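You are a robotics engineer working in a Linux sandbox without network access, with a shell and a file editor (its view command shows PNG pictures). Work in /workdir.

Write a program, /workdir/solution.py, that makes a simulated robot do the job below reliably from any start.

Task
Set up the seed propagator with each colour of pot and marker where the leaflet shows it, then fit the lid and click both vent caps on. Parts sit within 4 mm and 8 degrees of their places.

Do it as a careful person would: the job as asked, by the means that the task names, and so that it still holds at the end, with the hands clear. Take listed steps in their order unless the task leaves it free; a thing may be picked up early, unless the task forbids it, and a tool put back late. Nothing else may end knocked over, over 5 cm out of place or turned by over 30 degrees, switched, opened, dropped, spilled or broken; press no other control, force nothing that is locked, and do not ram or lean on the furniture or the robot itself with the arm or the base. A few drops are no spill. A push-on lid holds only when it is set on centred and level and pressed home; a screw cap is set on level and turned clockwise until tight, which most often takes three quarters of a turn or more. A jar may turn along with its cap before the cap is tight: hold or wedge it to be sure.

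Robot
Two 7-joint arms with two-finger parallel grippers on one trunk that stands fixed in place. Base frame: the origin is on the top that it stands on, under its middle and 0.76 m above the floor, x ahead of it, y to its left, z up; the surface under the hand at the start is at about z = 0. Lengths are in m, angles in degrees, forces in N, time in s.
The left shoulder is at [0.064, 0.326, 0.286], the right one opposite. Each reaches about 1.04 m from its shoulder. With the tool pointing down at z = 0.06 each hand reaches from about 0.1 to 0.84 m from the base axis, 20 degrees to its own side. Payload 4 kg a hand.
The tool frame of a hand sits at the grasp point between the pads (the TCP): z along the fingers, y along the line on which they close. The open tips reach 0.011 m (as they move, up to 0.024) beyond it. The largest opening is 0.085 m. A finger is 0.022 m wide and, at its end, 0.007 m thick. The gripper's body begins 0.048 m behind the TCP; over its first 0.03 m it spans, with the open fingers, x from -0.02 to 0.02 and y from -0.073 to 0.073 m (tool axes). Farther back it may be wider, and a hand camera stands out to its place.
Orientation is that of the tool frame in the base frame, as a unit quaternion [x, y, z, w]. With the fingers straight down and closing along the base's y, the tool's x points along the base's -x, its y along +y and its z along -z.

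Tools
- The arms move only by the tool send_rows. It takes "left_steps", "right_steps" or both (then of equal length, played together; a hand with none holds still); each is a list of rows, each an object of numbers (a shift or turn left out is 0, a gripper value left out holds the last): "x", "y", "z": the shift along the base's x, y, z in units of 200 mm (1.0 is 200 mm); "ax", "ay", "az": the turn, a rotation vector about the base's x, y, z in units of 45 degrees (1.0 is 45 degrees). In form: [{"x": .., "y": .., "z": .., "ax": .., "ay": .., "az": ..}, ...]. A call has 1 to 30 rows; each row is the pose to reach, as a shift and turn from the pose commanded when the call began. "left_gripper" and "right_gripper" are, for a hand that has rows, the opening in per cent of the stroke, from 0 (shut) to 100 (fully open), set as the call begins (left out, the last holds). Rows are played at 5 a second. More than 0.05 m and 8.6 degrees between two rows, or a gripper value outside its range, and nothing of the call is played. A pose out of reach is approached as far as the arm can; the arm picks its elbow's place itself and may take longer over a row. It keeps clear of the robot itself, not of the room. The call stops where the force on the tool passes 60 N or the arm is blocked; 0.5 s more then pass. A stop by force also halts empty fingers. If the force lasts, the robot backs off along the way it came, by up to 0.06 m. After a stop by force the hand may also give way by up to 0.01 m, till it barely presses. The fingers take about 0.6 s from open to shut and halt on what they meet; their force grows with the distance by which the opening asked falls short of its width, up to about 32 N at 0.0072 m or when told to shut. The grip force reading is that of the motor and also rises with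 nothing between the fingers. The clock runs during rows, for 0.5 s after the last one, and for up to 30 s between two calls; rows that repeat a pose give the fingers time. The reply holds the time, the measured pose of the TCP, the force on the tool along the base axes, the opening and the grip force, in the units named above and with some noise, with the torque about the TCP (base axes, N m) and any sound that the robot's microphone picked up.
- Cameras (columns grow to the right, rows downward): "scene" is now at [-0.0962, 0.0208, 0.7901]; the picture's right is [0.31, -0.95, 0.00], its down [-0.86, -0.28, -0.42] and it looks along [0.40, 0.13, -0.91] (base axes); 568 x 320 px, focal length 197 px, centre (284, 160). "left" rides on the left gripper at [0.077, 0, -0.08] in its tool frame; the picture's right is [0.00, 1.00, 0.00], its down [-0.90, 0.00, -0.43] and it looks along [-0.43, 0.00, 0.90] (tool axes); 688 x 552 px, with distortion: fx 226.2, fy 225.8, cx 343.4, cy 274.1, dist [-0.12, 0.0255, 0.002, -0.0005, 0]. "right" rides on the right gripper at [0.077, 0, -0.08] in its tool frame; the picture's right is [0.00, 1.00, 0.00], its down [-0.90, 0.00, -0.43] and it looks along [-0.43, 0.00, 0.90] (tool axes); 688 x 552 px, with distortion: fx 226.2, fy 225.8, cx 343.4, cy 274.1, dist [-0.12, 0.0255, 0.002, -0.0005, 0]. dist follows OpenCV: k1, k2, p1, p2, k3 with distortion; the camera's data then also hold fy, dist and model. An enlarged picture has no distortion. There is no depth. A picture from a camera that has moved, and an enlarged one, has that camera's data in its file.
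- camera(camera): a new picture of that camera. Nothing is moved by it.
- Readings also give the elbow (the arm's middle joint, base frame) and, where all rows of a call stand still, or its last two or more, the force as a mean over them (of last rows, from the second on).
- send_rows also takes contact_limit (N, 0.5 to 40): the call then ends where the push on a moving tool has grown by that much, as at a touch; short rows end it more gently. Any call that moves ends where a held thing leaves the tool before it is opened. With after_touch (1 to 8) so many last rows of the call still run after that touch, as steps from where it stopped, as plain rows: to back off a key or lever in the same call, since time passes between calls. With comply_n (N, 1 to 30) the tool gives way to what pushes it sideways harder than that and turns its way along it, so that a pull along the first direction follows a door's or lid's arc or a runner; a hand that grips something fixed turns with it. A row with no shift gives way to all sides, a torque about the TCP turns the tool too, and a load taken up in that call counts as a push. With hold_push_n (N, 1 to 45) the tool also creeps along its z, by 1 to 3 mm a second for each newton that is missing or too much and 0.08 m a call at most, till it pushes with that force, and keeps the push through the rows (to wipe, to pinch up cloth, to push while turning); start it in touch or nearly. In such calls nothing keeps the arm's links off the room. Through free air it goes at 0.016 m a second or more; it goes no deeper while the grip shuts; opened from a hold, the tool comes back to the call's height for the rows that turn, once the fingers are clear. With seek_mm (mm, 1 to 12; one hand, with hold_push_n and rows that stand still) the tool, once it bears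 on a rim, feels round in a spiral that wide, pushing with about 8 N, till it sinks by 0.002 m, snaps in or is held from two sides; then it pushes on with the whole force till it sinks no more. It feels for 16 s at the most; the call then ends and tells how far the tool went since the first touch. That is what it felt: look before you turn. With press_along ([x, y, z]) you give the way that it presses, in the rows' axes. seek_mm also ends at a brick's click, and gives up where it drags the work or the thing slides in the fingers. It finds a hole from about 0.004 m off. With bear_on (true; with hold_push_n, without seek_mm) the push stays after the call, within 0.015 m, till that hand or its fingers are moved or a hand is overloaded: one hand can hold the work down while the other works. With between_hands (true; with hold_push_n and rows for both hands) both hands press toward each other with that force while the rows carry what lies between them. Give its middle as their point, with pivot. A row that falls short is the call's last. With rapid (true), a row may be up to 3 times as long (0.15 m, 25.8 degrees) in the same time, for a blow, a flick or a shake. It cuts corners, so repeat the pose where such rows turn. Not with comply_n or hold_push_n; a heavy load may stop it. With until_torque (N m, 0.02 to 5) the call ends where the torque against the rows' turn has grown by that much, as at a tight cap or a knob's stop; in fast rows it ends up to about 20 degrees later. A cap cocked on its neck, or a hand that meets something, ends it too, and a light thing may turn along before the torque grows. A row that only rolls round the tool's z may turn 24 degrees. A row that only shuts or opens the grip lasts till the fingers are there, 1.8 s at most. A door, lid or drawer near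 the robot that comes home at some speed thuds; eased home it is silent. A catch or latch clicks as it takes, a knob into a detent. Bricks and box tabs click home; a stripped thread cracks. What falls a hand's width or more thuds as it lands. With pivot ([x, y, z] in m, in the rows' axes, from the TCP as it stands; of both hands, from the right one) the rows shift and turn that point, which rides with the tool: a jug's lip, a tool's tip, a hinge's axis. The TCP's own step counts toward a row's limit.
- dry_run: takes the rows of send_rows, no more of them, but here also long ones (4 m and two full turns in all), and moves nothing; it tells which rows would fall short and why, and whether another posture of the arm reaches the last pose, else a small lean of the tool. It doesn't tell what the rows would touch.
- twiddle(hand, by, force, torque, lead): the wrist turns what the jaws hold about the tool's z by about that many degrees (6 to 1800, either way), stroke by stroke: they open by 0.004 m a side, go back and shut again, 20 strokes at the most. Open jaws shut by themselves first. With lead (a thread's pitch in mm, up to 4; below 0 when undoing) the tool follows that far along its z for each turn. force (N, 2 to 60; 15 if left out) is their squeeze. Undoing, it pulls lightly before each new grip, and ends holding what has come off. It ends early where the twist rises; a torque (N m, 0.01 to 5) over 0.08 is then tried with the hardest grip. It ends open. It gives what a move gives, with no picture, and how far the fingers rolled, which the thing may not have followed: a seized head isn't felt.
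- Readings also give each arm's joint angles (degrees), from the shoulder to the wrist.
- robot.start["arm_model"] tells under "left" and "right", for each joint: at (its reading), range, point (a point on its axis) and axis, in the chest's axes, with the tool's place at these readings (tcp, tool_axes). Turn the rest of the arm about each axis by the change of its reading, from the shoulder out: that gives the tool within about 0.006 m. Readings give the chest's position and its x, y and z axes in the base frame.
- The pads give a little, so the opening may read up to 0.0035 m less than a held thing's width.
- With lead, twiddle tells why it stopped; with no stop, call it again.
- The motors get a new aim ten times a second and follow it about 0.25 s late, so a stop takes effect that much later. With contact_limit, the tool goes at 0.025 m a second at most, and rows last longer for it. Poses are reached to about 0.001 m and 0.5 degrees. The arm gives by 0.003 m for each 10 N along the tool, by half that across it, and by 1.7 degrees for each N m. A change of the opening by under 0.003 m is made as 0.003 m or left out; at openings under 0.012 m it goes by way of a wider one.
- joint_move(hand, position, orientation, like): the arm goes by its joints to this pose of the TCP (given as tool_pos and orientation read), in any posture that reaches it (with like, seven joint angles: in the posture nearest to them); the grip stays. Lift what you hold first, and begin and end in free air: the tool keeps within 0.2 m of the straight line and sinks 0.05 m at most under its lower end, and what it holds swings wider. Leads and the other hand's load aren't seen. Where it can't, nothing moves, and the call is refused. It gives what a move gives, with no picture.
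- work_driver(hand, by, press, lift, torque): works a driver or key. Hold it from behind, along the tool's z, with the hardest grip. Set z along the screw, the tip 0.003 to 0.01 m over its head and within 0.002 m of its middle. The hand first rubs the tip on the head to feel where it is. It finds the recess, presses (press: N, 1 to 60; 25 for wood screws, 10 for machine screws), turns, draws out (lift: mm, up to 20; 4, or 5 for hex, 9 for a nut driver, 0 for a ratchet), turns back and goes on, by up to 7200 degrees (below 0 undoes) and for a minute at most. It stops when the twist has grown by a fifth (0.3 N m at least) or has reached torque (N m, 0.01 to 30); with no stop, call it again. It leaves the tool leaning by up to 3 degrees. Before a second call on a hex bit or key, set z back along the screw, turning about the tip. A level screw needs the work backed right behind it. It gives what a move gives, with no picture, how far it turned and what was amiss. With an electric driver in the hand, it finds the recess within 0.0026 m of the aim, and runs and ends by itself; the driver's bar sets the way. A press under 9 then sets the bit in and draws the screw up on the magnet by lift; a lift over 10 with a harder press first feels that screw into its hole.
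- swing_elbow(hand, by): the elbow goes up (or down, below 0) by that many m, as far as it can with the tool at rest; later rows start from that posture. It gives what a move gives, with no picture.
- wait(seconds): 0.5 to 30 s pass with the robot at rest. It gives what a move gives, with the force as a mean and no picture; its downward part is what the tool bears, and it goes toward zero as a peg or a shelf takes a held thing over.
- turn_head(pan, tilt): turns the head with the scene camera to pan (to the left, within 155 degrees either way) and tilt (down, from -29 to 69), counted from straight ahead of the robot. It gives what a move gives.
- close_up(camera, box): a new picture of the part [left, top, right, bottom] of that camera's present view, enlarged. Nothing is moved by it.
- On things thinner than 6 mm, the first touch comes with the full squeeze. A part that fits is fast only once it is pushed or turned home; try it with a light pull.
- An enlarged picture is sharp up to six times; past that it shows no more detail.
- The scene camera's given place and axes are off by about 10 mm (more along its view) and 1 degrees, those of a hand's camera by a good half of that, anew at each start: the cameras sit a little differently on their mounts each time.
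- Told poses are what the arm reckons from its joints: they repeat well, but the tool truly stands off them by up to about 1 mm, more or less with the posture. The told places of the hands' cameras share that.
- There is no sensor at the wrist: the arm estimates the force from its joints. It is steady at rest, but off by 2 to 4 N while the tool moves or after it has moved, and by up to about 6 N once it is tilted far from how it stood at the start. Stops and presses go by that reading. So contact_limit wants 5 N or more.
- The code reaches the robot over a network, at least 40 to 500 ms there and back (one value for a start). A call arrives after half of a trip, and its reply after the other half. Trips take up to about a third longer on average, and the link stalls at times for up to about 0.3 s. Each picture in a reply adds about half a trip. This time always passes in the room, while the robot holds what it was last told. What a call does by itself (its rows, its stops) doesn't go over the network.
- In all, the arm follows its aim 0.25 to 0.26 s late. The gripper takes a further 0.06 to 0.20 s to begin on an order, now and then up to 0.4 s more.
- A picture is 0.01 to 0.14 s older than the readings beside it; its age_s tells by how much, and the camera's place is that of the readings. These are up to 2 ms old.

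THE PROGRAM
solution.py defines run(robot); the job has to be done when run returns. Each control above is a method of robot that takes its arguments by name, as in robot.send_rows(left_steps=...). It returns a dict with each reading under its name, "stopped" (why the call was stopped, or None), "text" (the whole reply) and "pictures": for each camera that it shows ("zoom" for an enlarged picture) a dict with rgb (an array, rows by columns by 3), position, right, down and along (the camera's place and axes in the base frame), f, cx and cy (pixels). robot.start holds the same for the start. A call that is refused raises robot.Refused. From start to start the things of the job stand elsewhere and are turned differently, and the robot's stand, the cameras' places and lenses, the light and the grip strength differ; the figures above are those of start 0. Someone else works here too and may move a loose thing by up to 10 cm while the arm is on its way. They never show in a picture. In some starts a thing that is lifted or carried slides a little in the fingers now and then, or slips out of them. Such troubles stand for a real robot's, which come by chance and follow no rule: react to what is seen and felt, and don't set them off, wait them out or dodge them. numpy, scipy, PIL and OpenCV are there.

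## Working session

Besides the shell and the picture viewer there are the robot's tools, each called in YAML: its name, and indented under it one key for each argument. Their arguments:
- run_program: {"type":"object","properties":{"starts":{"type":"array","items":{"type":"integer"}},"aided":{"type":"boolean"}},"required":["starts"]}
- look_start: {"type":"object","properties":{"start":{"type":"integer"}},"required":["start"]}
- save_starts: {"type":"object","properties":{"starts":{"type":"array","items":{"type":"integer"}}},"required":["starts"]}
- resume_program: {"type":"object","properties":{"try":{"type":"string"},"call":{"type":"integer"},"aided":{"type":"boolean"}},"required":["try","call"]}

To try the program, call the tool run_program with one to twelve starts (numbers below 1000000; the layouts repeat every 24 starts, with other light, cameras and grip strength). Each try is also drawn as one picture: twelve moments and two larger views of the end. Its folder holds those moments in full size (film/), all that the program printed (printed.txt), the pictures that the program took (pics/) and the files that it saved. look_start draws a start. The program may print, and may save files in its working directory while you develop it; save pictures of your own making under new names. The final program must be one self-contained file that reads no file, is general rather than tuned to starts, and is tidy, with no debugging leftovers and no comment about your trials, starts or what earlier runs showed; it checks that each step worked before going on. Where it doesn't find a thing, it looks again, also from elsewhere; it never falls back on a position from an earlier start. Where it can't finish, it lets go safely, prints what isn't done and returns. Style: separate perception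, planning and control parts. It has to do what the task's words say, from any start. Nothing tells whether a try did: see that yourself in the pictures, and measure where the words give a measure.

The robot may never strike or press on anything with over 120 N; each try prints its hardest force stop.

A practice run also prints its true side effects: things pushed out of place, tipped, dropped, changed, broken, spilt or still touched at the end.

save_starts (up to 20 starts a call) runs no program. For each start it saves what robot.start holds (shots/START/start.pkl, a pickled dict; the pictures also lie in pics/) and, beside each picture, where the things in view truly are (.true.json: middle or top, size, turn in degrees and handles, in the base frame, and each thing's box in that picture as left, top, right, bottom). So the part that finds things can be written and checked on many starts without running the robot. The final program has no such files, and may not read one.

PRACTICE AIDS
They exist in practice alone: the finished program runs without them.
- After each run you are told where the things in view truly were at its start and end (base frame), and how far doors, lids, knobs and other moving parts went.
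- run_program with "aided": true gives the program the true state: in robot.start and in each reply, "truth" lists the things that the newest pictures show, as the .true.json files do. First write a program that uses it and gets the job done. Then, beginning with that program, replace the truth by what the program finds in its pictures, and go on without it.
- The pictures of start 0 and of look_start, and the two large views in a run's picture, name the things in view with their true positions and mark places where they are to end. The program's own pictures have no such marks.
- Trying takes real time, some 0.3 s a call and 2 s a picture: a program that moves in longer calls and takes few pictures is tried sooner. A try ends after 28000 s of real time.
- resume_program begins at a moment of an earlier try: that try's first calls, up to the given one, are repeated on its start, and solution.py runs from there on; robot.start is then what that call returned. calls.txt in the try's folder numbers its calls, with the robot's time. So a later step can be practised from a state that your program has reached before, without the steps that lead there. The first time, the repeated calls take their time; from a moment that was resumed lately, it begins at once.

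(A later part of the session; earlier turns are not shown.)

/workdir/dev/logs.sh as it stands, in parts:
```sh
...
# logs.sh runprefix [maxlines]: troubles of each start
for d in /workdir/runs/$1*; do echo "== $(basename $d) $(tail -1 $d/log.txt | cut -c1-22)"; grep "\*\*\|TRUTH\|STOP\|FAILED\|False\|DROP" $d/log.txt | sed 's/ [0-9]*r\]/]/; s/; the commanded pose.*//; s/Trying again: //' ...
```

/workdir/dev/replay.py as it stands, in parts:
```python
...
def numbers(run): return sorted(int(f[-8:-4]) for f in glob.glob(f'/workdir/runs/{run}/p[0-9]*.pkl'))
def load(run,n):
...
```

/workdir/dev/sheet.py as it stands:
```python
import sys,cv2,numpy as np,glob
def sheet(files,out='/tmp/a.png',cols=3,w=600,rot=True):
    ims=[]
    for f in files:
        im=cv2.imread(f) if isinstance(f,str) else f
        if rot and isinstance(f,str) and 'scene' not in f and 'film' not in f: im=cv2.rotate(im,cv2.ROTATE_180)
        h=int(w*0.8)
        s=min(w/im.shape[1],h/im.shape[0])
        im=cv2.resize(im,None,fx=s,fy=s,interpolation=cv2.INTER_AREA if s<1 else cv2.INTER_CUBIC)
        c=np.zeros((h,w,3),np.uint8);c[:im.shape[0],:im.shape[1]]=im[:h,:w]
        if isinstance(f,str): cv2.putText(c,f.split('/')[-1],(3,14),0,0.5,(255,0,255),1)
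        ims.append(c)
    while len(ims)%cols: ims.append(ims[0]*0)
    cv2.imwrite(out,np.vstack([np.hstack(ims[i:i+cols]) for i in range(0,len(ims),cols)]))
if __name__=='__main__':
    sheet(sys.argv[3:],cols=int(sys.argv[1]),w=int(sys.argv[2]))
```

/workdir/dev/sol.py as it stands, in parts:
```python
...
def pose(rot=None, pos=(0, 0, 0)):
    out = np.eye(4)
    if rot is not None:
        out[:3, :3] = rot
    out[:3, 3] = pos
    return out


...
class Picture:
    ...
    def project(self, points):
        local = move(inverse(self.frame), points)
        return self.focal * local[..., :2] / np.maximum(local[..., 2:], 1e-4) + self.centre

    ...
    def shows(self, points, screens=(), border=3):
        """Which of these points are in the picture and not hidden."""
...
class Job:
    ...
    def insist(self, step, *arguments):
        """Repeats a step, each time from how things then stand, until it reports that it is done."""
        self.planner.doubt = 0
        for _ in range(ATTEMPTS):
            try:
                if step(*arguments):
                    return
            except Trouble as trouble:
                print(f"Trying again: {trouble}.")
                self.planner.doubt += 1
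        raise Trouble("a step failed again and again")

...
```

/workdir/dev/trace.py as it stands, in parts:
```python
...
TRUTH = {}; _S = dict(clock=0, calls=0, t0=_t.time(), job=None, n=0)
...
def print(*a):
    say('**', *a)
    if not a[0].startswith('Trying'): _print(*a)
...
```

run_program:
  starts: [97,100,101,103,106,109,111,115]
  aided: true

```text
start 97: the program ran to its end; ended at 2001 s after 1080 calls; force stops 0; side effects: none; picture: runs/014_start97/film.png
truly, at the start (base frame, m): propagator base middle [0.238, -0.109, 0.017], turned 85.0 degrees; yellow seed pot middle [0.344, 0.277, 0.037], turned -172.0 degrees; lettuce plant marker middle [0.391, 0.141, 0.05], turned -90.0 degrees; blue seed pot middle [0.186, 0.332, 0.027], turned -156.0 degrees; kale plant marker middle [0.39, 0.265, 0.05], turned -90.0 degrees; white seed pot middle [0.142, 0.141, 0.037], turned 34.0 degrees; leek plant marker middle [0.392, 0.079, 0.05], turned -90.0 degrees; red seed pot middle [0.319, 0.172, 0.037], turned -123.0 degrees; pea plant marker middle [0.391, 0.203, 0.05], turned -90.0 degrees; propagator lid middle [0.26, -0.351, 0.074], turned 88.0 degrees; vent cap middle [0.342, 0.051, 0.018], turned 174.0 degrees; vent cap middle [0.121, 0.058, 0.016], turned 117.0 degrees; fennel drawer middle [0.603, -0.002, 0.376], slid to 0.0 (shut 0.0, open 0.1); sorrel drawer middle [0.603, -0.145, 0.376], slid to 0.0 (shut 0.0, open 0.1); cosmos drawer middle [0.603, 0.284, 0.376], slid to 0.0 (shut 0.0, open 0.1); leaflet middle [0.558, -0.15, 0.133], turned -89.0 degrees
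truly, at the end (base frame, m): propagator base middle [0.238, -0.109, 0.017], turned 85.0 degrees; yellow seed pot middle [0.161, -0.145, 0.043], turned 5.0 degrees; blue seed pot middle [0.169, -0.058, 0.043], turned -117.0 degrees; kale plant marker middle [0.217, -0.063, 0.056], turned 85.0 degrees; white seed pot middle [0.268, -0.156, 0.043], turned -48.0 degrees; leek plant marker middle [0.342, 0.054, 0.025], turned -84.0 degrees; red seed pot middle [0.276, -0.068, 0.043], turned 106.0 degrees; pea plant marker middle [0.325, -0.073, 0.056], turned -95.0 degrees; propagator lid middle [0.26, -0.351, 0.074], turned 88.0 degrees; vent cap middle [0.366, 0.064, 0.018], turned 169.0 degrees; vent cap middle [0.12, 0.058, 0.016], turned 117.0 degrees; seed pot board middle [0.276, 0.171, 0.012], turned -90.0 degrees; cosmos drawer middle [0.603, 0.284, 0.376], slid to 0.0 (shut 0.0, open 0.1); fennel drawer middle [0.603, -0.002, 0.376], slid to 0.0 (shut 0.0, open 0.1); marigold drawer middle [0.603, 0.141, 0.376], slid to 0.0 (shut 0.0, open 0.1); leaflet middle [0.558, -0.15, 0.133], turned -89.0 degrees
truly, parts that move: fennel drawer slides from 0 (shut) to 100 (open) mm: 0 at the start, 0 to 0 on the way, 0 at the end; sorrel drawer slides from 0 (shut) to 100 (open) mm: 0 at the start, 0 to 0 on the way, 0 at the end; cosmos drawer slides from 0 (shut) to 100 (open) mm: 0 at the start, 0 to 0 on the way, 0 at the end; marigold drawer slides from 0 (shut) to 100 (open) mm: 0 at the start, 0 to 0 on the way, 0 at the end
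Putting off the white marker.
TIME LIMIT

start 100: the program ran to its end; ended at 1092 s after 634 calls; force stops 0; side effects: none; picture: runs/014_start100/film.png
truly, at the start (base frame, m): propagator base middle [0.304, -0.005, 0.017], turned -88.0 degrees; yellow seed pot middle [0.246, 0.441, 0.027], turned -106.0 degrees; lettuce plant marker middle [0.4, 0.234, 0.05], turned -90.0 degrees; blue seed pot middle [0.487, 0.346, 0.027], turned 149.0 degrees; kale plant marker middle [0.4, 0.358, 0.05], turned -90.0 degrees; white seed pot middle [0.164, 0.338, 0.037], turned -69.0 degrees; leek plant marker middle [0.4, 0.172, 0.05], turned -90.0 degrees; red seed pot middle [0.344, 0.305, 0.037], turned 121.0 degrees; pea plant marker middle [0.4, 0.296, 0.05], turned -90.0 degrees; propagator lid middle [0.231, -0.251, 0.074], turned -177.0 degrees; vent cap middle [0.31, 0.196, 0.018], turned -54.0 degrees; vent cap middle [0.215, 0.173, 0.018], turned -90.0 degrees; cosmos drawer middle [0.603, 0.384, 0.376], slid to 0.0 (shut 0.0, open 0.1); marigold drawer middle [0.603, 0.241, 0.376], slid to 0.0 (shut 0.0, open 0.1); sorrel drawer middle [0.603, -0.045, 0.376], slid to 0.0 (shut 0.0, open 0.1); leaflet middle [0.556, -0.026, 0.133], turned -92.0 degrees
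truly, at the end (base frame, m): propagator base middle [0.304, -0.005, 0.017], turned -88.0 degrees; lettuce plant marker middle [0.328, 0.039, 0.056], turned -88.0 degrees; blue seed pot middle [0.38, -0.047, 0.043], turned 37.0 degrees; kale plant marker middle [0.331, -0.049, 0.056], turned 92.0 degrees; white seed pot middle [0.269, 0.038, 0.043], turned -97.0 degrees; leek plant marker middle [0.22, 0.035, 0.056], turned -88.0 degrees; red seed pot middle [0.272, -0.051, 0.043], turned 77.0 degrees; pea plant marker middle [0.206, -0.026, 0.018], turned 158.0 degrees; propagator lid middle [0.231, -0.251, 0.074], turned -177.0 degrees; vent cap middle [0.311, 0.197, 0.018], turned -54.0 degrees; vent cap middle [0.216, 0.173, 0.018], turned -90.0 degrees; cosmos drawer middle [0.603, 0.384, 0.376], slid to 0.0 (shut 0.0, open 0.1); marigold drawer middle [0.603, 0.241, 0.376], slid to 0.0 (shut 0.0, open 0.1); lid board middle [0.285, -0.285, 0.005], turned -90.0 degrees; seed pot board middle [0.286, 0.266, 0.012], turned -90.0 degrees; fennel drawer middle [0.603, 0.098, 0.376], slid to 0.0 (shut 0.0, open 0.1)
truly, parts that move: cosmos drawer slides from 0 (shut) to 100 (open) mm: 0 at the start, 0 to 0 on the way, 0 at the end; marigold drawer slides from 0 (shut) to 100 (open) mm: 0 at the start, 0 to 0 on the way, 0 at the end; sorrel drawer slides from 0 (shut) to 100 (open) mm: 0 at the start, 0 to 0 on the way, 0 at the end; fennel drawer slides from 0 (shut) to 100 (open) mm: 0 at the start, 0 to 0 on the way, 0 at the end
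Putting off the yellow pot.
Putting off the red marker.
Putting off the yellow pot.
Putting off the red marker.
Putting off the yellow pot.
Putting off the red marker.
Stopped: not all parts could be fitted.
Not done: yellow pot, red marker, lid, vent cap 1, vent cap 2.

start 101: the program ran to its end; ended at 2004 s after 993 calls; force stops 0; side effects: none; picture: runs/014_start101/film.png
truly, at the start (base frame, m): propagator base middle [0.268, 0.108, 0.017], turned -88.0 degrees; yellow seed pot middle [0.296, 0.552, 0.025], turned 17.0 degrees; lettuce plant marker middle [0.4, 0.334, 0.05], turned -90.0 degrees; blue seed pot middle [0.455, 0.365, 0.032], turned 89.0 degrees; kale plant marker middle [0.4, 0.458, 0.05], turned -90.0 degrees; white seed pot middle [0.164, 0.487, 0.037], turned -163.0 degrees; leek plant marker middle [0.4, 0.272, 0.05], turned -90.0 degrees; red seed pot middle [0.334, 0.366, 0.037], turned -83.0 degrees; pea plant marker middle [0.4, 0.396, 0.05], turned -90.0 degrees; propagator lid middle [0.266, -0.169, 0.074], turned -88.0 degrees; vent cap middle [0.337, 0.286, 0.018], turned -162.0 degrees; vent cap middle [0.186, 0.281, 0.018], turned -74.0 degrees; marigold drawer middle [0.603, 0.341, 0.376], slid to 0.0 (shut 0.0, open 0.1); sorrel drawer middle [0.603, 0.055, 0.376], slid to 0.0 (shut 0.0, open 0.1); fennel drawer middle [0.603, 0.198, 0.376], slid to 0.0 (shut 0.0, open 0.1); leaflet middle [0.555, 0.062, 0.133], turned -88.0 degrees
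truly, at the end (base frame, m): propagator base middle [0.268, 0.108, 0.017], turned -88.0 degrees; yellow seed pot middle [0.341, 0.155, 0.043], turned -148.0 degrees; lettuce plant marker middle [0.292, 0.153, 0.056], turned -88.0 degrees; blue seed pot middle [0.344, 0.067, 0.043], turned -13.0 degrees; kale plant marker middle [0.388, 0.363, 0.018], turned -112.0 degrees; white seed pot middle [0.233, 0.151, 0.043], turned -168.0 degrees; leek plant marker middle [0.184, 0.149, 0.056], turned 92.0 degrees; red seed pot middle [0.237, 0.063, 0.043], turned -177.0 degrees; pea plant marker middle [0.185, 0.06, 0.056], turned -88.0 degrees; propagator lid middle [0.266, -0.169, 0.074], turned -88.0 degrees; vent cap middle [0.337, 0.286, 0.018], turned -162.0 degrees; vent cap middle [0.186, 0.281, 0.018], turned -74.0 degrees; marigold drawer middle [0.603, 0.341, 0.376], slid to 0.0 (shut 0.0, open 0.1); seed pot board middle [0.285, 0.365, 0.012], turned -90.0 degrees; yellow t-shirt middle [0.312, -0.465, 0.035], its own corners (two of the hem, then the upper outer ends) [[0.296, -0.511, 0.006], [0.3, -0.446, 0.005], [0.297, -0.379, 0.005], [0.351, -0.526, 0.005]], the middle of its top edge [0.314, -0.417, 0.036], 20% lying open; fennel drawer middle [0.603, 0.198, 0.376], slid to 0.0 (shut 0.0, open 0.1)
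truly, parts that move: marigold drawer slides from 0 (shut) to 100 (open) mm: 0 at the start, 0 to 0 on the way, 0 at the end; sorrel drawer slides from 0 (shut) to 100 (open) mm: 0 at the start, 0 to 0 on the way, 0 at the end; fennel drawer slides from 0 (shut) to 100 (open) mm: 0 at the start, 0 to 0 on the way, 0 at the end; cosmos drawer slides from 0 (shut) to 100 (open) mm: 0 at the start, 0 to 0 on the way, 0 at the end
Putting off the blue marker.
TIME LIMIT

start 103: the program ran to its end; ended at 2000 s after 1105 calls; force stops 0; side effects: none; picture: runs/014_start103/film.png
truly, at the start (base frame, m): propagator base middle [0.3, -0.004, 0.017], turned -87.0 degrees; yellow seed pot middle [0.342, 0.437, 0.027], turned 83.0 degrees; lettuce plant marker middle [0.4, 0.234, 0.05], turned -90.0 degrees; blue seed pot middle [0.206, 0.342, 0.037], turned 3.0 degrees; kale plant marker middle [0.4, 0.358, 0.05], turned -90.0 degrees; white seed pot middle [0.116, 0.221, 0.032], turned 140.0 degrees; leek plant marker middle [0.4, 0.172, 0.05], turned -90.0 degrees; red seed pot middle [0.289, 0.28, 0.037], turned -143.0 degrees; pea plant marker middle [0.4, 0.296, 0.05], turned -90.0 degrees; propagator lid middle [0.287, -0.277, 0.074], turned -90.0 degrees; vent cap middle [0.29, 0.153, 0.018], turned 58.0 degrees; vent cap middle [0.123, 0.091, 0.008], turned 5.0 degrees; sorrel drawer middle [0.603, -0.045, 0.376], slid to 0.0 (shut 0.0, open 0.1); marigold drawer middle [0.603, 0.241, 0.376], slid to 0.0 (shut 0.0, open 0.1); fennel drawer middle [0.603, 0.099, 0.376], slid to 0.0 (shut 0.0, open 0.1); seed pot board middle [0.285, 0.265, 0.012], turned -90.0 degrees
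truly, at the end (base frame, m): propagator base middle [0.3, -0.004, 0.017], turned -87.0 degrees; yellow seed pot middle [0.394, 0.13, 0.036], turned -13.0 degrees; lettuce plant marker middle [0.324, 0.042, 0.056], turned -87.0 degrees; blue seed pot middle [0.377, -0.043, 0.043], turned 35.0 degrees; kale plant marker middle [0.343, 0.334, 0.012], turned -93.0 degrees; white seed pot middle [0.263, 0.039, 0.043], turned 87.0 degrees; leek plant marker middle [0.4, 0.176, 0.05], turned -91.0 degrees; red seed pot middle [0.269, -0.049, 0.043], turned -106.0 degrees; pea plant marker middle [0.4, 0.296, 0.05], turned -90.0 degrees; propagator lid middle [0.287, -0.277, 0.074], turned -90.0 degrees; vent cap middle [0.29, 0.153, 0.018], turned 58.0 degrees; vent cap middle [0.123, 0.091, 0.008], turned 5.0 degrees; seed pot board middle [0.285, 0.265, 0.012], turned -90.0 degrees; lid board middle [0.287, -0.277, 0.005], turned -90.0 degrees; yellow t-shirt middle [0.312, -0.565, 0.035], its own corners (two of the hem, then the upper outer ends) [[0.296, -0.611, 0.006], [0.3, -0.546, 0.005], [0.297, -0.479, 0.005], [0.352, -0.625, 0.005]], the middle of its top edge [0.315, -0.517, 0.036], 20% lying open; ironing tub middle [0.3, -0.565, 0.035], turned -90.0 degrees
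truly, parts that move: sorrel drawer slides from 0 (shut) to 100 (open) mm: 0 at the start, 0 to 0 on the way, 0 at the end; marigold drawer slides from 0 (shut) to 100 (open) mm: 0 at the start, 0 to 0 on the way, 0 at the end; fennel drawer slides from 0 (shut) to 100 (open) mm: 0 at the start, 0 to 0 on the way, 0 at the end; cosmos drawer slides from 0 (shut) to 100 (open) mm: 0 at the start, 0 to 0 on the way, 0 at the end
Putting off the yellow pot.
TIME LIMIT

start 106: the program ran to its end; ended at 2003 s after 1104 calls; force stops 0; side effects: none; picture: runs/014_start106/film.png
truly, at the start (base frame, m): propagator base middle [0.291, -0.008, 0.017], turned -94.0 degrees; yellow seed pot middle [0.241, 0.422, 0.027], turned -74.0 degrees; lettuce plant marker middle [0.4, 0.234, 0.05], turned -90.0 degrees; blue seed pot middle [0.483, 0.37, 0.027], turned 106.0 degrees; kale plant marker middle [0.4, 0.358, 0.05], turned -90.0 degrees; white seed pot middle [0.487, 0.254, 0.027], turned -22.0 degrees; leek plant marker middle [0.4, 0.172, 0.05], turned -90.0 degrees; red seed pot middle [0.322, 0.271, 0.037], turned -173.0 degrees; pea plant marker middle [0.4, 0.296, 0.05], turned -90.0 degrees; propagator lid middle [0.3, -0.278, 0.074], turned -11.0 degrees; vent cap middle [0.117, 0.058, 0.008], turned -35.0 degrees; vent cap middle [0.256, 0.191, 0.018], turned -66.0 degrees; cosmos drawer middle [0.603, 0.384, 0.376], slid to 0.0 (shut 0.0, open 0.1); fennel drawer middle [0.603, 0.098, 0.376], slid to 0.0 (shut 0.0, open 0.1); leaflet middle [0.558, -0.022, 0.133], turned -92.0 degrees; lid board middle [0.28, -0.279, 0.005], turned -87.0 degrees
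truly, at the end (base frame, m): propagator base middle [0.291, -0.008, 0.017], turned -94.0 degrees; yellow seed pot middle [0.368, 0.031, 0.043], turned -79.0 degrees; lettuce plant marker middle [0.403, 0.238, 0.05], turned -89.0 degrees; blue seed pot middle [0.362, -0.057, 0.043], turned 13.0 degrees; kale plant marker middle [0.4, 0.358, 0.05], turned -90.0 degrees; white seed pot middle [0.26, 0.039, 0.043], turned -167.0 degrees; leek plant marker middle [0.4, 0.172, 0.05], turned -90.0 degrees; red seed pot middle [0.362, 0.231, 0.044], turned 156.0 degrees; pea plant marker middle [0.4, 0.296, 0.05], turned -90.0 degrees; propagator lid middle [0.3, -0.278, 0.074], turned -11.0 degrees; vent cap middle [0.117, 0.058, 0.008], turned -35.0 degrees; vent cap middle [0.256, 0.191, 0.018], turned -66.0 degrees; seed pot board middle [0.285, 0.265, 0.012], turned -90.0 degrees; lid board middle [0.28, -0.279, 0.005], turned -87.0 degrees; yellow t-shirt middle [0.312, -0.565, 0.035], its own corners (two of the hem, then the upper outer ends) [[0.296, -0.611, 0.006], [0.3, -0.546, 0.005], [0.297, -0.479, 0.005], [0.351, -0.626, 0.005]], the middle of its top edge [0.314, -0.517, 0.036], 20% lying open; ironing tub middle [0.3, -0.565, 0.035], turned -90.0 degrees
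truly, parts that move: cosmos drawer slides from 0 (shut) to 100 (open) mm: 0 at the start, 0 to 0 on the way, 0 at the end; fennel drawer slides from 0 (shut) to 100 (open) mm: 0 at the start, 0 to 0 on the way, 0 at the end; sorrel drawer slides from 0 (shut) to 100 (open) mm: 0 at the start, 0 to 0 on the way, 0 at the end; marigold drawer slides from 0 (shut) to 100 (open) mm: 0 at the start, 0 to 0 on the way, 0 at the end
TIME LIMIT

start 109: the program ran to its end; ended at 1083 s after 561 calls; force stops 0; side effects: none; picture: runs/014_start109/film.png
truly, at the start (base frame, m): propagator base middle [0.295, -0.01, 0.017], turned -90.0 degrees; yellow seed pot middle [0.336, 0.391, 0.037], turned 156.0 degrees; lettuce plant marker middle [0.4, 0.234, 0.05], turned -90.0 degrees; blue seed pot middle [0.185, 0.298, 0.037], turned -139.0 degrees; kale plant marker middle [0.4, 0.358, 0.05], turned -90.0 degrees; white seed pot middle [0.138, 0.451, 0.025], turned -146.0 degrees; leek plant marker middle [0.4, 0.172, 0.05], turned -90.0 degrees; red seed pot middle [0.333, 0.303, 0.037], turned -68.0 degrees; pea plant marker middle [0.4, 0.296, 0.05], turned -90.0 degrees; propagator lid middle [0.259, -0.271, 0.074], turned -11.0 degrees; vent cap middle [0.196, 0.129, 0.016], turned -101.0 degrees; vent cap middle [0.128, 0.192, 0.016], turned 74.0 degrees; marigold drawer middle [0.603, 0.241, 0.376], slid to 0.0 (shut 0.0, open 0.1); cosmos drawer middle [0.603, 0.384, 0.376], slid to 0.0 (shut 0.0, open 0.1); sorrel drawer middle [0.603, -0.045, 0.376], slid to 0.0 (shut 0.0, open 0.1); fennel drawer middle [0.603, 0.098, 0.376], slid to 0.0 (shut 0.0, open 0.1)
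truly, at the end (base frame, m): propagator base middle [0.295, -0.01, 0.017], turned -90.0 degrees; yellow seed pot middle [0.368, 0.034, 0.043], turned 105.0 degrees; lettuce plant marker middle [0.318, 0.033, 0.056], turned -90.0 degrees; blue seed pot middle [0.369, -0.054, 0.043], turned -123.0 degrees; kale plant marker middle [0.452, 0.008, 0.002], turned -11.0 degrees; white seed pot middle [0.449, 0.084, 0.026], turned -167.0 degrees; leek plant marker middle [0.212, 0.033, 0.056], turned -90.0 degrees; red seed pot middle [0.261, -0.054, 0.043], turned -88.0 degrees; pea plant marker middle [0.211, -0.054, 0.056], turned -90.0 degrees; propagator lid middle [0.259, -0.271, 0.074], turned -11.0 degrees; vent cap middle [0.196, 0.129, 0.016], turned -101.0 degrees; vent cap middle [0.128, 0.192, 0.015], turned 74.0 degrees; cosmos drawer middle [0.603, 0.384, 0.376], slid to 0.0 (shut 0.0, open 0.1); marigold drawer middle [0.603, 0.241, 0.376], slid to 0.0 (shut 0.0, open 0.1); lid board middle [0.299, -0.29, 0.005], turned -89.0 degrees; seed pot board middle [0.285, 0.265, 0.012], turned -90.0 degrees
truly, parts that move: marigold drawer slides from 0 (shut) to 100 (open) mm: 0 at the start, 0 to 0 on the way, 0 at the end; cosmos drawer slides from 0 (shut) to 100 (open) mm: 0 at the start, 0 to 0 on the way, 0 at the end; sorrel drawer slides from 0 (shut) to 100 (open) mm: 0 at the start, 0 to 0 on the way, 0 at the end; fennel drawer slides from 0 (shut) to 100 (open) mm: 0 at the start, 0 to 0 on the way, 0 at the end
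Putting off the white pot.
Putting off the blue marker.
Putting off the white pot.
Putting off the blue marker.
Putting off the white pot.
Putting off the blue marker.
Stopped: not all parts could be fitted.
Not done: white pot, blue marker, lid, vent cap 1, vent cap 2.

start 111: the program ran to its end; ended at 2001 s after 995 calls; force stops 0; side effects: none; picture: runs/014_start111/film.png
truly, at the start (base frame, m): propagator base middle [0.305, 0.074, 0.017], turned -85.0 degrees; yellow seed pot middle [0.245, 0.445, 0.037], turned -157.0 degrees; lettuce plant marker middle [0.4, 0.334, 0.05], turned -90.0 degrees; blue seed pot middle [0.474, 0.436, 0.027], turned -107.0 degrees; kale plant marker middle [0.4, 0.458, 0.05], turned -90.0 degrees; white seed pot middle [0.148, 0.488, 0.037], turned 59.0 degrees; leek plant marker middle [0.4, 0.272, 0.05], turned -90.0 degrees; red seed pot middle [0.34, 0.306, 0.037], turned -15.0 degrees; pea plant marker middle [0.4, 0.396, 0.05], turned -90.0 degrees; propagator lid middle [0.285, -0.185, 0.074], turned -90.0 degrees; vent cap middle [0.144, 0.262, 0.018], turned 59.0 degrees; vent cap middle [0.241, 0.298, 0.018], turned 48.0 degrees; marigold drawer middle [0.603, 0.341, 0.376], slid to 0.0 (shut 0.0, open 0.1); cosmos drawer middle [0.603, 0.484, 0.376], slid to 0.0 (shut 0.0, open 0.1); fennel drawer middle [0.603, 0.198, 0.376], slid to 0.0 (shut 0.0, open 0.1); sorrel drawer middle [0.603, 0.055, 0.376], slid to 0.0 (shut 0.0, open 0.1)
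truly, at the end (base frame, m): propagator base middle [0.305, 0.074, 0.017], turned -85.0 degrees; yellow seed pot middle [0.376, 0.123, 0.043], turned 72.0 degrees; lettuce plant marker middle [0.4, 0.334, 0.05], turned -90.0 degrees; blue seed pot middle [0.452, 0.133, 0.039], turned -164.0 degrees; kale plant marker middle [0.4, 0.458, 0.05], turned -90.0 degrees; white seed pot middle [0.148, 0.488, 0.037], turned 59.0 degrees; leek plant marker middle [0.4, 0.272, 0.05], turned -90.0 degrees; red seed pot middle [0.34, 0.306, 0.037], turned -15.0 degrees; pea plant marker middle [0.4, 0.396, 0.05], turned -90.0 degrees; propagator lid middle [0.285, -0.185, 0.074], turned -90.0 degrees; vent cap middle [0.144, 0.262, 0.018], turned 59.0 degrees; vent cap middle [0.241, 0.298, 0.018], turned 48.0 degrees; fennel drawer middle [0.603, 0.198, 0.376], slid to 0.0 (shut 0.0, open 0.1); cosmos drawer middle [0.603, 0.484, 0.376], slid to 0.0 (shut 0.0, open 0.1); lid board middle [0.285, -0.185, 0.005], turned -90.0 degrees; seed pot board middle [0.285, 0.365, 0.012], turned -90.0 degrees
truly, parts that move: marigold drawer slides from 0 (shut) to 100 (open) mm: 0 at the start, 0 to 0 on the way, 0 at the end; cosmos drawer slides from 0 (shut) to 100 (open) mm: 0 at the start, 0 to 0 on the way, 0 at the end; fennel drawer slides from 0 (shut) to 100 (open) mm: 0 at the start, 0 to 0 on the way, 0 at the end; sorrel drawer slides from 0 (shut) to 100 (open) mm: 0 at the start, 0 to 0 on the way, 0 at the end
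TIME LIMIT

start 115: the program ran to its end; ended at 734 s after 450 calls; force stops 0; side effects: none; picture: runs/014_start115/film.png
truly, at the start (base frame, m): propagator base middle [0.299, -0.087, 0.017], turned -92.0 degrees; yellow seed pot middle [0.251, 0.29, 0.037], turned 142.0 degrees; lettuce plant marker middle [0.394, 0.159, 0.05], turned -87.0 degrees; blue seed pot middle [0.368, 0.351, 0.027], turned -60.0 degrees; kale plant marker middle [0.387, 0.283, 0.05], turned -87.0 degrees; white seed pot middle [0.135, 0.141, 0.037], turned -18.0 degrees; leek plant marker middle [0.397, 0.097, 0.05], turned -87.0 degrees; red seed pot middle [0.289, 0.175, 0.037], turned 168.0 degrees; pea plant marker middle [0.391, 0.221, 0.05], turned -87.0 degrees; propagator lid middle [0.262, -0.346, 0.074], turned 179.0 degrees; vent cap middle [0.121, -0.046, 0.008], turned -37.0 degrees; vent cap middle [0.356, 0.084, 0.018], turned 129.0 degrees; marigold drawer middle [0.603, 0.142, 0.376], slid to 0.0 (shut 0.0, open 0.1); cosmos drawer middle [0.603, 0.285, 0.376], slid to 0.0 (shut 0.0, open 0.1); sorrel drawer middle [0.603, -0.144, 0.376], slid to 0.0 (shut 0.0, open 0.1); leaflet middle [0.565, -0.11, 0.133], turned -90.0 degrees
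truly, at the end (base frame, m): propagator base middle [0.299, -0.087, 0.017], turned -92.0 degrees; yellow seed pot middle [0.374, -0.045, 0.043], turned 51.0 degrees; lettuce plant marker middle [0.325, -0.044, 0.056], turned 89.0 degrees; blue seed pot middle [0.133, 0.429, 0.026], turned -135.0 degrees; kale plant marker middle [0.323, -0.132, 0.056], turned -92.0 degrees; white seed pot middle [0.266, -0.042, 0.043], turned -118.0 degrees; leek plant marker middle [0.217, -0.041, 0.056], turned -91.0 degrees; red seed pot middle [0.264, -0.13, 0.043], turned 151.0 degrees; pea plant marker middle [0.215, -0.129, 0.056], turned 89.0 degrees; propagator lid middle [0.262, -0.346, 0.074], turned 179.0 degrees; vent cap middle [0.121, -0.046, 0.008], turned -37.0 degrees; vent cap middle [0.356, 0.084, 0.018], turned 129.0 degrees; cosmos drawer middle [0.603, 0.285, 0.376], slid to 0.0 (shut 0.0, open 0.1); lid board middle [0.293, -0.369, 0.005], turned -87.0 degrees; sorrel drawer middle [0.603, -0.144, 0.376], slid to 0.0 (shut 0.0, open 0.1); marigold drawer middle [0.603, 0.142, 0.376], slid to 0.0 (shut 0.0, open 0.1)
truly, parts that move: marigold drawer slides from 0 (shut) to 100 (open) mm: 0 at the start, 0 to 0 on the way, 0 at the end; cosmos drawer slides from 0 (shut) to 100 (open) mm: 0 at the start, 0 to 0 on the way, 0 at the end; sorrel drawer slides from 0 (shut) to 100 (open) mm: 0 at the start, 0 to 0 on the way, 0 at the end; fennel drawer slides from 0 (shut) to 100 (open) mm: 0 at the start, 0 to 0 on the way, 0 at the end
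Putting off the blue pot.
Putting off the blue pot.
Putting off the blue pot.
Stopped: not all parts could be fitted.
Not done: blue pot, lid, vent cap 1, vent cap 2.
```

```bash
cd /workdir; for s in 97 100 101 103; do echo "== $s"; grep "\*\*\|DROP\|HANDOVER\|REFUSED\|PLACED\|STOP\|TRUTH" runs/014_start$s/log.txt | sed 's/ [0-9]*r\]/]/; s/; the commanded pose.*//; s/Trying again: //' | cut -c1-130 | awk '{k=$0; sub(/^\[[^]]*\]/,"",k); if(k==p){c++} else {if(c)print "      x" c+1; print; c=0}; p=k}' | head -48; done
```

```text
== 97
[84 157s]   DROP yellow pot [299.  -22.2 133.9] 1.67
[86 159s] ** the yellow pot has slipped from the fingers.
[115 205s] PLACED yellow pot 0.5 mm 0.0 deg
[140 241s] PLACED blue pot 0.2 mm 0.0 deg
[162 271s] PLACED white pot 0.6 mm 0.0 deg
[174 289s]   DROP red pot [300.6  -6.8 121.3] 0.74
[176 292s] ** the red pot has slipped from the fingers.
[207 345s] PLACED red pot 0.9 mm 0.0 deg
[231 381s] PLACED yellow marker 2.3 mm 3.9 deg
[244 402s]   DROP blue marker [389.7 264.4 158.2] 0.94
[246 405s] ** the blue marker has slipped from the fingers.
[277 460s] PLACED blue marker 1.6 mm 0.1 deg
[288 474s]   DROP white marker [392.7  61.3 131.1] 0.08
[290 477s] ** the white marker has slipped from the fingers.
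[368 628s] ** the white marker is not where it was.
[611 1096s] ** not found: white marker.
[676 1212s] ** the white marker is not where it was.
      x3
[885 1630s] ** Putting off the white marker.
[924 1678s] PLACED red marker 1.2 mm 0.2 deg
[997 1824s] ** the white marker is not where it was.
      x2
[1080 2001s] ** TIME LIMIT
== 100
[88 164s]   DROP yellow pot [268.2 420.5 123.7] 0.08
[90 166s] ** the yellow pot has slipped from the fingers.
[95 175s] ** there is no way to get hold of the yellow pot for its place.
      x5
[150 319s] ** Putting off the yellow pot.
[161 345s]   STOP send_rows stopped in row 4 (left hand): the held thing left the tool
[161 345s] ** the blue pot has slipped from the fingers.
[191 388s] PLACED blue pot 0.6 mm 0.0 deg
[203 408s]   DROP white pot [240.  240.5 134.9] 1.40
[205 411s] ** the white pot has slipped from the fingers.
[238 462s] PLACED white pot 0.7 mm 0.0 deg
[262 499s] PLACED red pot 0.4 mm 0.0 deg
[293 537s] PLACED yellow marker 1.2 mm 1.1 deg
[306 558s]   DROP blue marker [356.4 321.5 139.3] 0.49
[308 561s] ** the blue marker has slipped from the fingers.
[318 581s] ** the blue marker is not where it was.
[333 609s] ** the fingers do not close on the blue marker.
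[349 634s] HANDOVER blue marker from left to w12 l180 cost 109
[367 666s] HANDOVER blue marker from right to w38 l0 cost 54
[372 681s]   REFUSED left [ -9.5  28.4   0.5 115.8 -33.6  83.4 -26.9] [-20.9  56.8   0.  123.8 -68.1  95.7  61.9] [381.6 145.6 233
[372 681s] ** joint_move was refused: it found no way there; nothing moved.
[373 681s] HANDOVER blue marker from right to w38 l0 cost 28
[377 691s]   REFUSED left [ -9.2  28.8   1.9 115.4 -34.4  84.7 -87.2] [ -20.7   57.3    0.   123.   -68.    96.1 -149.2] [383.8 14
[377 691s] ** joint_move was refused: it found no way there; nothing moved.
[378 691s] HANDOVER blue marker from right to w38 l-15 cost 58
[410 742s] PLACED blue marker 2.7 mm 0.1 deg
[432 772s] PLACED white marker 1.1 mm 0.1 deg
[445 792s]   DROP red marker [188.2 -34.3 140.6] 1.67
[447 795s] ** the red marker has slipped from the fingers.
[453 806s] ** there is no way to get hold of the red marker for its place.
      x5
[473 840s] ** Putting off the red marker.
[481 858s] ** there is no way to get hold of the yellow pot for its place.
      x6
[509 905s] ** Putting off the yellow pot.
[517 919s] ** there is no way to get hold of the red marker for its place.
      x6
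[550 966s] ** Putting off the red marker.
[557 985s] ** there is no way to get hold of the yellow pot for its place.
      x6
[577 1003s] ** Putting off the yellow pot.
[585 1019s] ** there is no way to get hold of the red marker for its place.
      x6
[631 1086s] ** Putting off the red marker.
[631 1086s] ** Stopped: not all parts could be fitted.
[634 1092s] ** Not done: yellow pot, red marker, lid, vent cap 1, vent cap 2.
== 101
[119 258s] HANDOVER yellow pot from left to w56 l0 cost 9
[149 317s] PLACED yellow pot 0.6 mm 0.0 deg
[174 371s] PLACED blue pot 0.6 mm 0.0 deg
[186 395s]   DROP white pot [224.1 443.8 116.6] 0.20
[188 398s] ** the white pot has slipped from the fingers.
[203 428s] HANDOVER white pot from left to w56 l0 cost 27
[232 486s] PLACED white pot 0.5 mm 0.0 deg
[244 510s]   DROP red pot [341.2 337.9 117.4] 0.09
[246 513s] ** the red pot has slipped from the fingers.
[275 573s] PLACED red pot 0.5 mm 0.0 deg
[298 614s] PLACED yellow marker 1.9 mm 0.2 deg
[310 637s]   DROP blue marker [336.3 367.9 160.6] 1.16
[312 640s] ** the blue marker has slipped from the fingers.
[381 769s] ** there is no way to get hold of the blue marker for its place.
[599 1196s] ** the blue marker is not where it was.
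[618 1221s] ** there is no way to get hold of the blue marker for its place.
      x3
[657 1294s] ** Putting off the blue marker.
[673 1343s]   DROP white marker [183.8 149.3 155.2] 2.16
[675 1346s] ** the white marker has slipped from the fingers.
[727 1474s] ** the white marker cannot be made out in the hand.
      x2
[744 1507s] PLACED white marker 1.2 mm 0.1 deg
[771 1561s] PLACED red marker 2.9 mm 4.2 deg
[979 1974s] ** the blue marker is not where it was.
[993 2003s] ** TIME LIMIT
== 103
[96 178s]   DROP yellow pot [394.2 103.9 130. ] 1.80
[97 179s]   TRUTH moved white marker [0.4, 0.172, 0.05] -> [0.4, 0.176, 0.05] 8
[98 180s] ** the yellow pot has slipped from the fingers.
[173 336s] ** the yellow pot is not where it was.
      x2
[474 898s] ** not found: yellow pot.
      x2
[923 1678s] ** the yellow pot is not where it was.
[923 1678s] ** Putting off the yellow pot.
[951 1723s] PLACED blue pot 0.7 mm 0.0 deg
[974 1761s] PLACED white pot 0.6 mm 0.0 deg
[985 1781s]   DROP red pot [315.7  42.8 120.3] 0.72
[987 1784s] ** the red pot has slipped from the fingers.
[1016 1838s] PLACED red pot 1.1 mm 0.0 deg
[1024 1854s] ** the fingers met something on the way to the yellow marker.
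      x3
[1080 1959s] PLACED yellow marker 2.4 mm 3.6 deg
[1092 1977s]   DROP blue marker [304.1 353.3 133.3] 0.54
[1094 1979s] ** the blue marker has slipped from the fingers.
[1105 2000s] ** TIME LIMIT
```

```bash
cd /workdir; cat > dev/story.sh <<'E'
#!/bin/bash
# story.sh run [lines]: troubles, drops and placings, repeats folded
echo "== $1"; grep "\*\*\|DROP\|HANDOVER\|REFUSED\|STOP\|TRUTH${3:+\|PLACED}" /workdir/runs/$1/log.txt | sed 's/ [0-9]*r\]/]/; s/; the commanded pose.*//; s/Trying again: //' | cut -c1-140 | awk '{k=$0; sub(/^\[[^]]*\]/,"",k); if(k==p){c++} else {if(c)print "      x" c+1; print; c=0}; p=k}' | head -${2:-30}
E
chmod +x dev/story.sh; for s in 106 109 111 115; do dev/story.sh 014_start$s 26 p; done; grep REFUSED runs/014*/log.txt | cut -c1-330
```

```text
== 014_start106
[93 165s] PLACED yellow pot 0.9 mm 0.0 deg
[118 205s] PLACED blue pot 0.8 mm 0.0 deg
[131 228s]   DROP white pot [262.3  37.4 125. ] 1.86
[133 231s] ** the white pot has slipped from the fingers.
[152 262s] ** the base is not where it was.
[170 294s] PLACED white pot 0.3 mm 0.0 deg
[181 312s]   DROP red pot [339.3 215.8 118.4] 0.19
[182 314s]   TRUTH moved yellow marker [0.4, 0.234, 0.05] -> [0.403, 0.238, 0.05] 8
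[183 315s] ** the red pot has slipped from the fingers.
[399 715s] ** not found: red pot.
      x4
[1104 2003s] ** TIME LIMIT
== 014_start109
[96 175s] PLACED yellow pot 1.0 mm 0.0 deg
[124 229s] PLACED blue pot 0.2 mm 0.0 deg
[136 251s] HANDOVER white pot from left to w56 l0 cost 26
[156 287s]   DROP white pot [389.1  -8.7 229.9] 0.00
[158 290s] ** the white pot has slipped from the fingers.
[170 313s] ** there is no way to get hold of the white pot for its place.
      x5
[226 450s] ** Putting off the white pot.
[237 476s]   DROP red pot [358.5 204.  119.4] 0.30
[239 479s] ** the red pot has slipped from the fingers.
[267 532s] PLACED red pot 0.6 mm 0.0 deg
[290 566s] PLACED yellow marker 2.4 mm 3.2 deg
[303 590s]   DROP blue marker [351.9  38.8 130.1] 1.72
[305 593s] ** the blue marker has slipped from the fingers.
[310 600s] ** there is no way to get hold of the blue marker for its place.
      x5
[328 628s] ** Putting off the blue marker.
[350 661s] PLACED white marker 1.6 mm 0.1 deg
[364 688s]   DROP red marker [211.3 -55.  133.7] 1.87
[366 691s] ** the red marker has slipped from the fingers.
[401 746s] PLACED red marker 1.7 mm 0.2 deg
[411 760s] ** there is no way to get hold of the white pot for its place.
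      x6
[458 868s] ** Putting off the white pot.
[462 879s] ** there is no way to get hold of the blue marker for its place.
      x6
== 014_start111
[103 206s]   DROP yellow pot [244.  374.3 160.1] 0.94
[105 208s] ** the yellow pot has slipped from the fingers.
[132 256s] PLACED yellow pot 0.9 mm 0.0 deg
[145 284s]   DROP blue pot [430.6 130.9 122.7] 1.72
[147 287s] ** the blue pot has slipped from the fingers.
[336 665s] ** not found: blue pot.
      x4
[995 2001s] ** TIME LIMIT
== 014_start115
[109 193s] PLACED yellow pot 0.4 mm 0.0 deg
[121 213s]   DROP blue pot [395.9 284.6 156.9] 0.43
[123 216s] ** the blue pot has slipped from the fingers.
[124 218s]   TRUTH moved blue pot [0.248, 0.459, 0.026] -> [0.138, 0.432, 0.026] 83
[125 220s]   TRUTH moved blue pot [0.138, 0.432, 0.026] -> [0.133, 0.429, 0.026] 83
[127 220s] ** there is no way to get hold of the blue pot for its place.
      x5
[145 257s] ** Putting off the blue pot.
[157 278s]   DROP white pot [210.1  65.4 119.2] 0.45
[159 281s] ** the white pot has slipped from the fingers.
[186 329s] PLACED white pot 0.8 mm 0.0 deg
[211 367s] PLACED red pot 0.5 mm 0.0 deg
[224 388s]   DROP yellow marker [385.4  97.5 153. ] 1.30
[226 390s] ** the yellow marker has slipped from the fingers.
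[242 418s]   TRUTH moved blue marker [0.384, 0.283, 0.05] -> [0.388, 0.283, 0.05] 0
[244 420s] HANDOVER yellow marker from left to w12 l180 cost 93
[260 448s] HANDOVER yellow marker from right to w38 l15 cost 40
[292 504s] PLACED yellow marker 0.8 mm 0.3 deg
[324 550s] PLACED blue marker 2.1 mm 0.1 deg
[354 588s] PLACED white marker 0.9 mm 0.2 deg
[365 605s]   DROP red marker [378.7  91.2 141.9] 0.35
[367 608s] ** the red marker has slipped from the fingers.
[398 666s] PLACED red marker 1.3 mm 0.0 deg
[404 683s] ** there is no way to get hold of the blue pot for its place.
      x6
[424 706s] ** Putting off the blue pot.
runs/014_start100/log.txt:[372 681s 818r]   REFUSED left [ -9.5  28.4   0.5 115.8 -33.6  83.4 -26.9] [-20.9  56.8   0.  123.8 -68.1  95.7  61.9] [381.6 145.6 233.8] []
runs/014_start100/log.txt:[377 691s 833r]   REFUSED left [ -9.2  28.8   1.9 115.4 -34.4  84.7 -87.2] [ -20.7   57.3    0.   123.   -68.    96.1 -149.2] [383.8 146.1 232. ] []
```

```bash
cd /workdir; cat > dev/where.py <<'E'
"""where.py run,n,name ...: crop round the true place of a thing in the best wide picture from call n on"""
import sys;sys.path.insert(0,'/workdir/dev')
from replay import *
from sheet import sheet
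ims=[]
for run,n,name in [a.split(',') for a in sys.argv[1:]]:
    best=None
    for k in [k for k in numbers(run) if k>=int(n)][:14]:
        j,a,p=load(run,k);t=j.truth[name];c=np.array(t['centre'])
        px=p.project(c);s=p.focal*.16/np.linalg.norm(c-p.eye)
        if not p.shows(c[None]+.01*Z,border=60)[0]: continue
        score=min(s,400)
        if best is None or score>best[0]: best=(score,p,px,s,t,k)
    _,p,px,s,t,k=best;print(run,k,name,t['centre'],t['tilt'],t['yaw'])
    im=cv2.getRectSubPix(p.rgb,(int(s),int(s)),px.tolist());ims.append(cv2.rotate(cv2.resize((np.clip(im[:,:,::-1],0,1)*255).astype(np.uint8),(380,380),interpolation=cv2.INTER_CUBIC),cv2.ROTATE_180))
sheet(ims,'/tmp/a.png',min(len(ims),5),330)
E
python3 dev/where.py "014_start97,360,white marker" "014_start101,375,blue marker" "014_start103,165,yellow pot" "014_start106,185,red pot" "014_start111,150,blue pot" "014_start100,92,yellow pot" "014_start100,449,red marker" "014_start109,165,white pot" "014_start109,307,blue marker" "014_start115,126,blue pot"
```

```text
014_start97 362 white marker [0.342, 0.054, 0.025] 110 -84.0
014_start101 380 blue marker [0.388, 0.363, 0.018] 84 -112.0
014_start103 166 yellow pot [0.394, 0.13, 0.036] 57 -13.0
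014_start106 187 red pot [0.362, 0.231, 0.044] 48 156.0
014_start111 151 blue pot [0.452, 0.133, 0.039] 46 -164.0
014_start100 95 yellow pot [0.176, 0.599, 0.025] 83 86.0
014_start100 453 red marker [0.206, -0.026, 0.018] 90 158.0
014_start109 170 white pot [0.449, 0.084, 0.026] 83 -167.0
014_start109 310 blue marker [0.452, 0.008, 0.002] 90 -11.0
014_start115 133 blue pot [0.133, 0.429, 0.026] 83 -135.0
```

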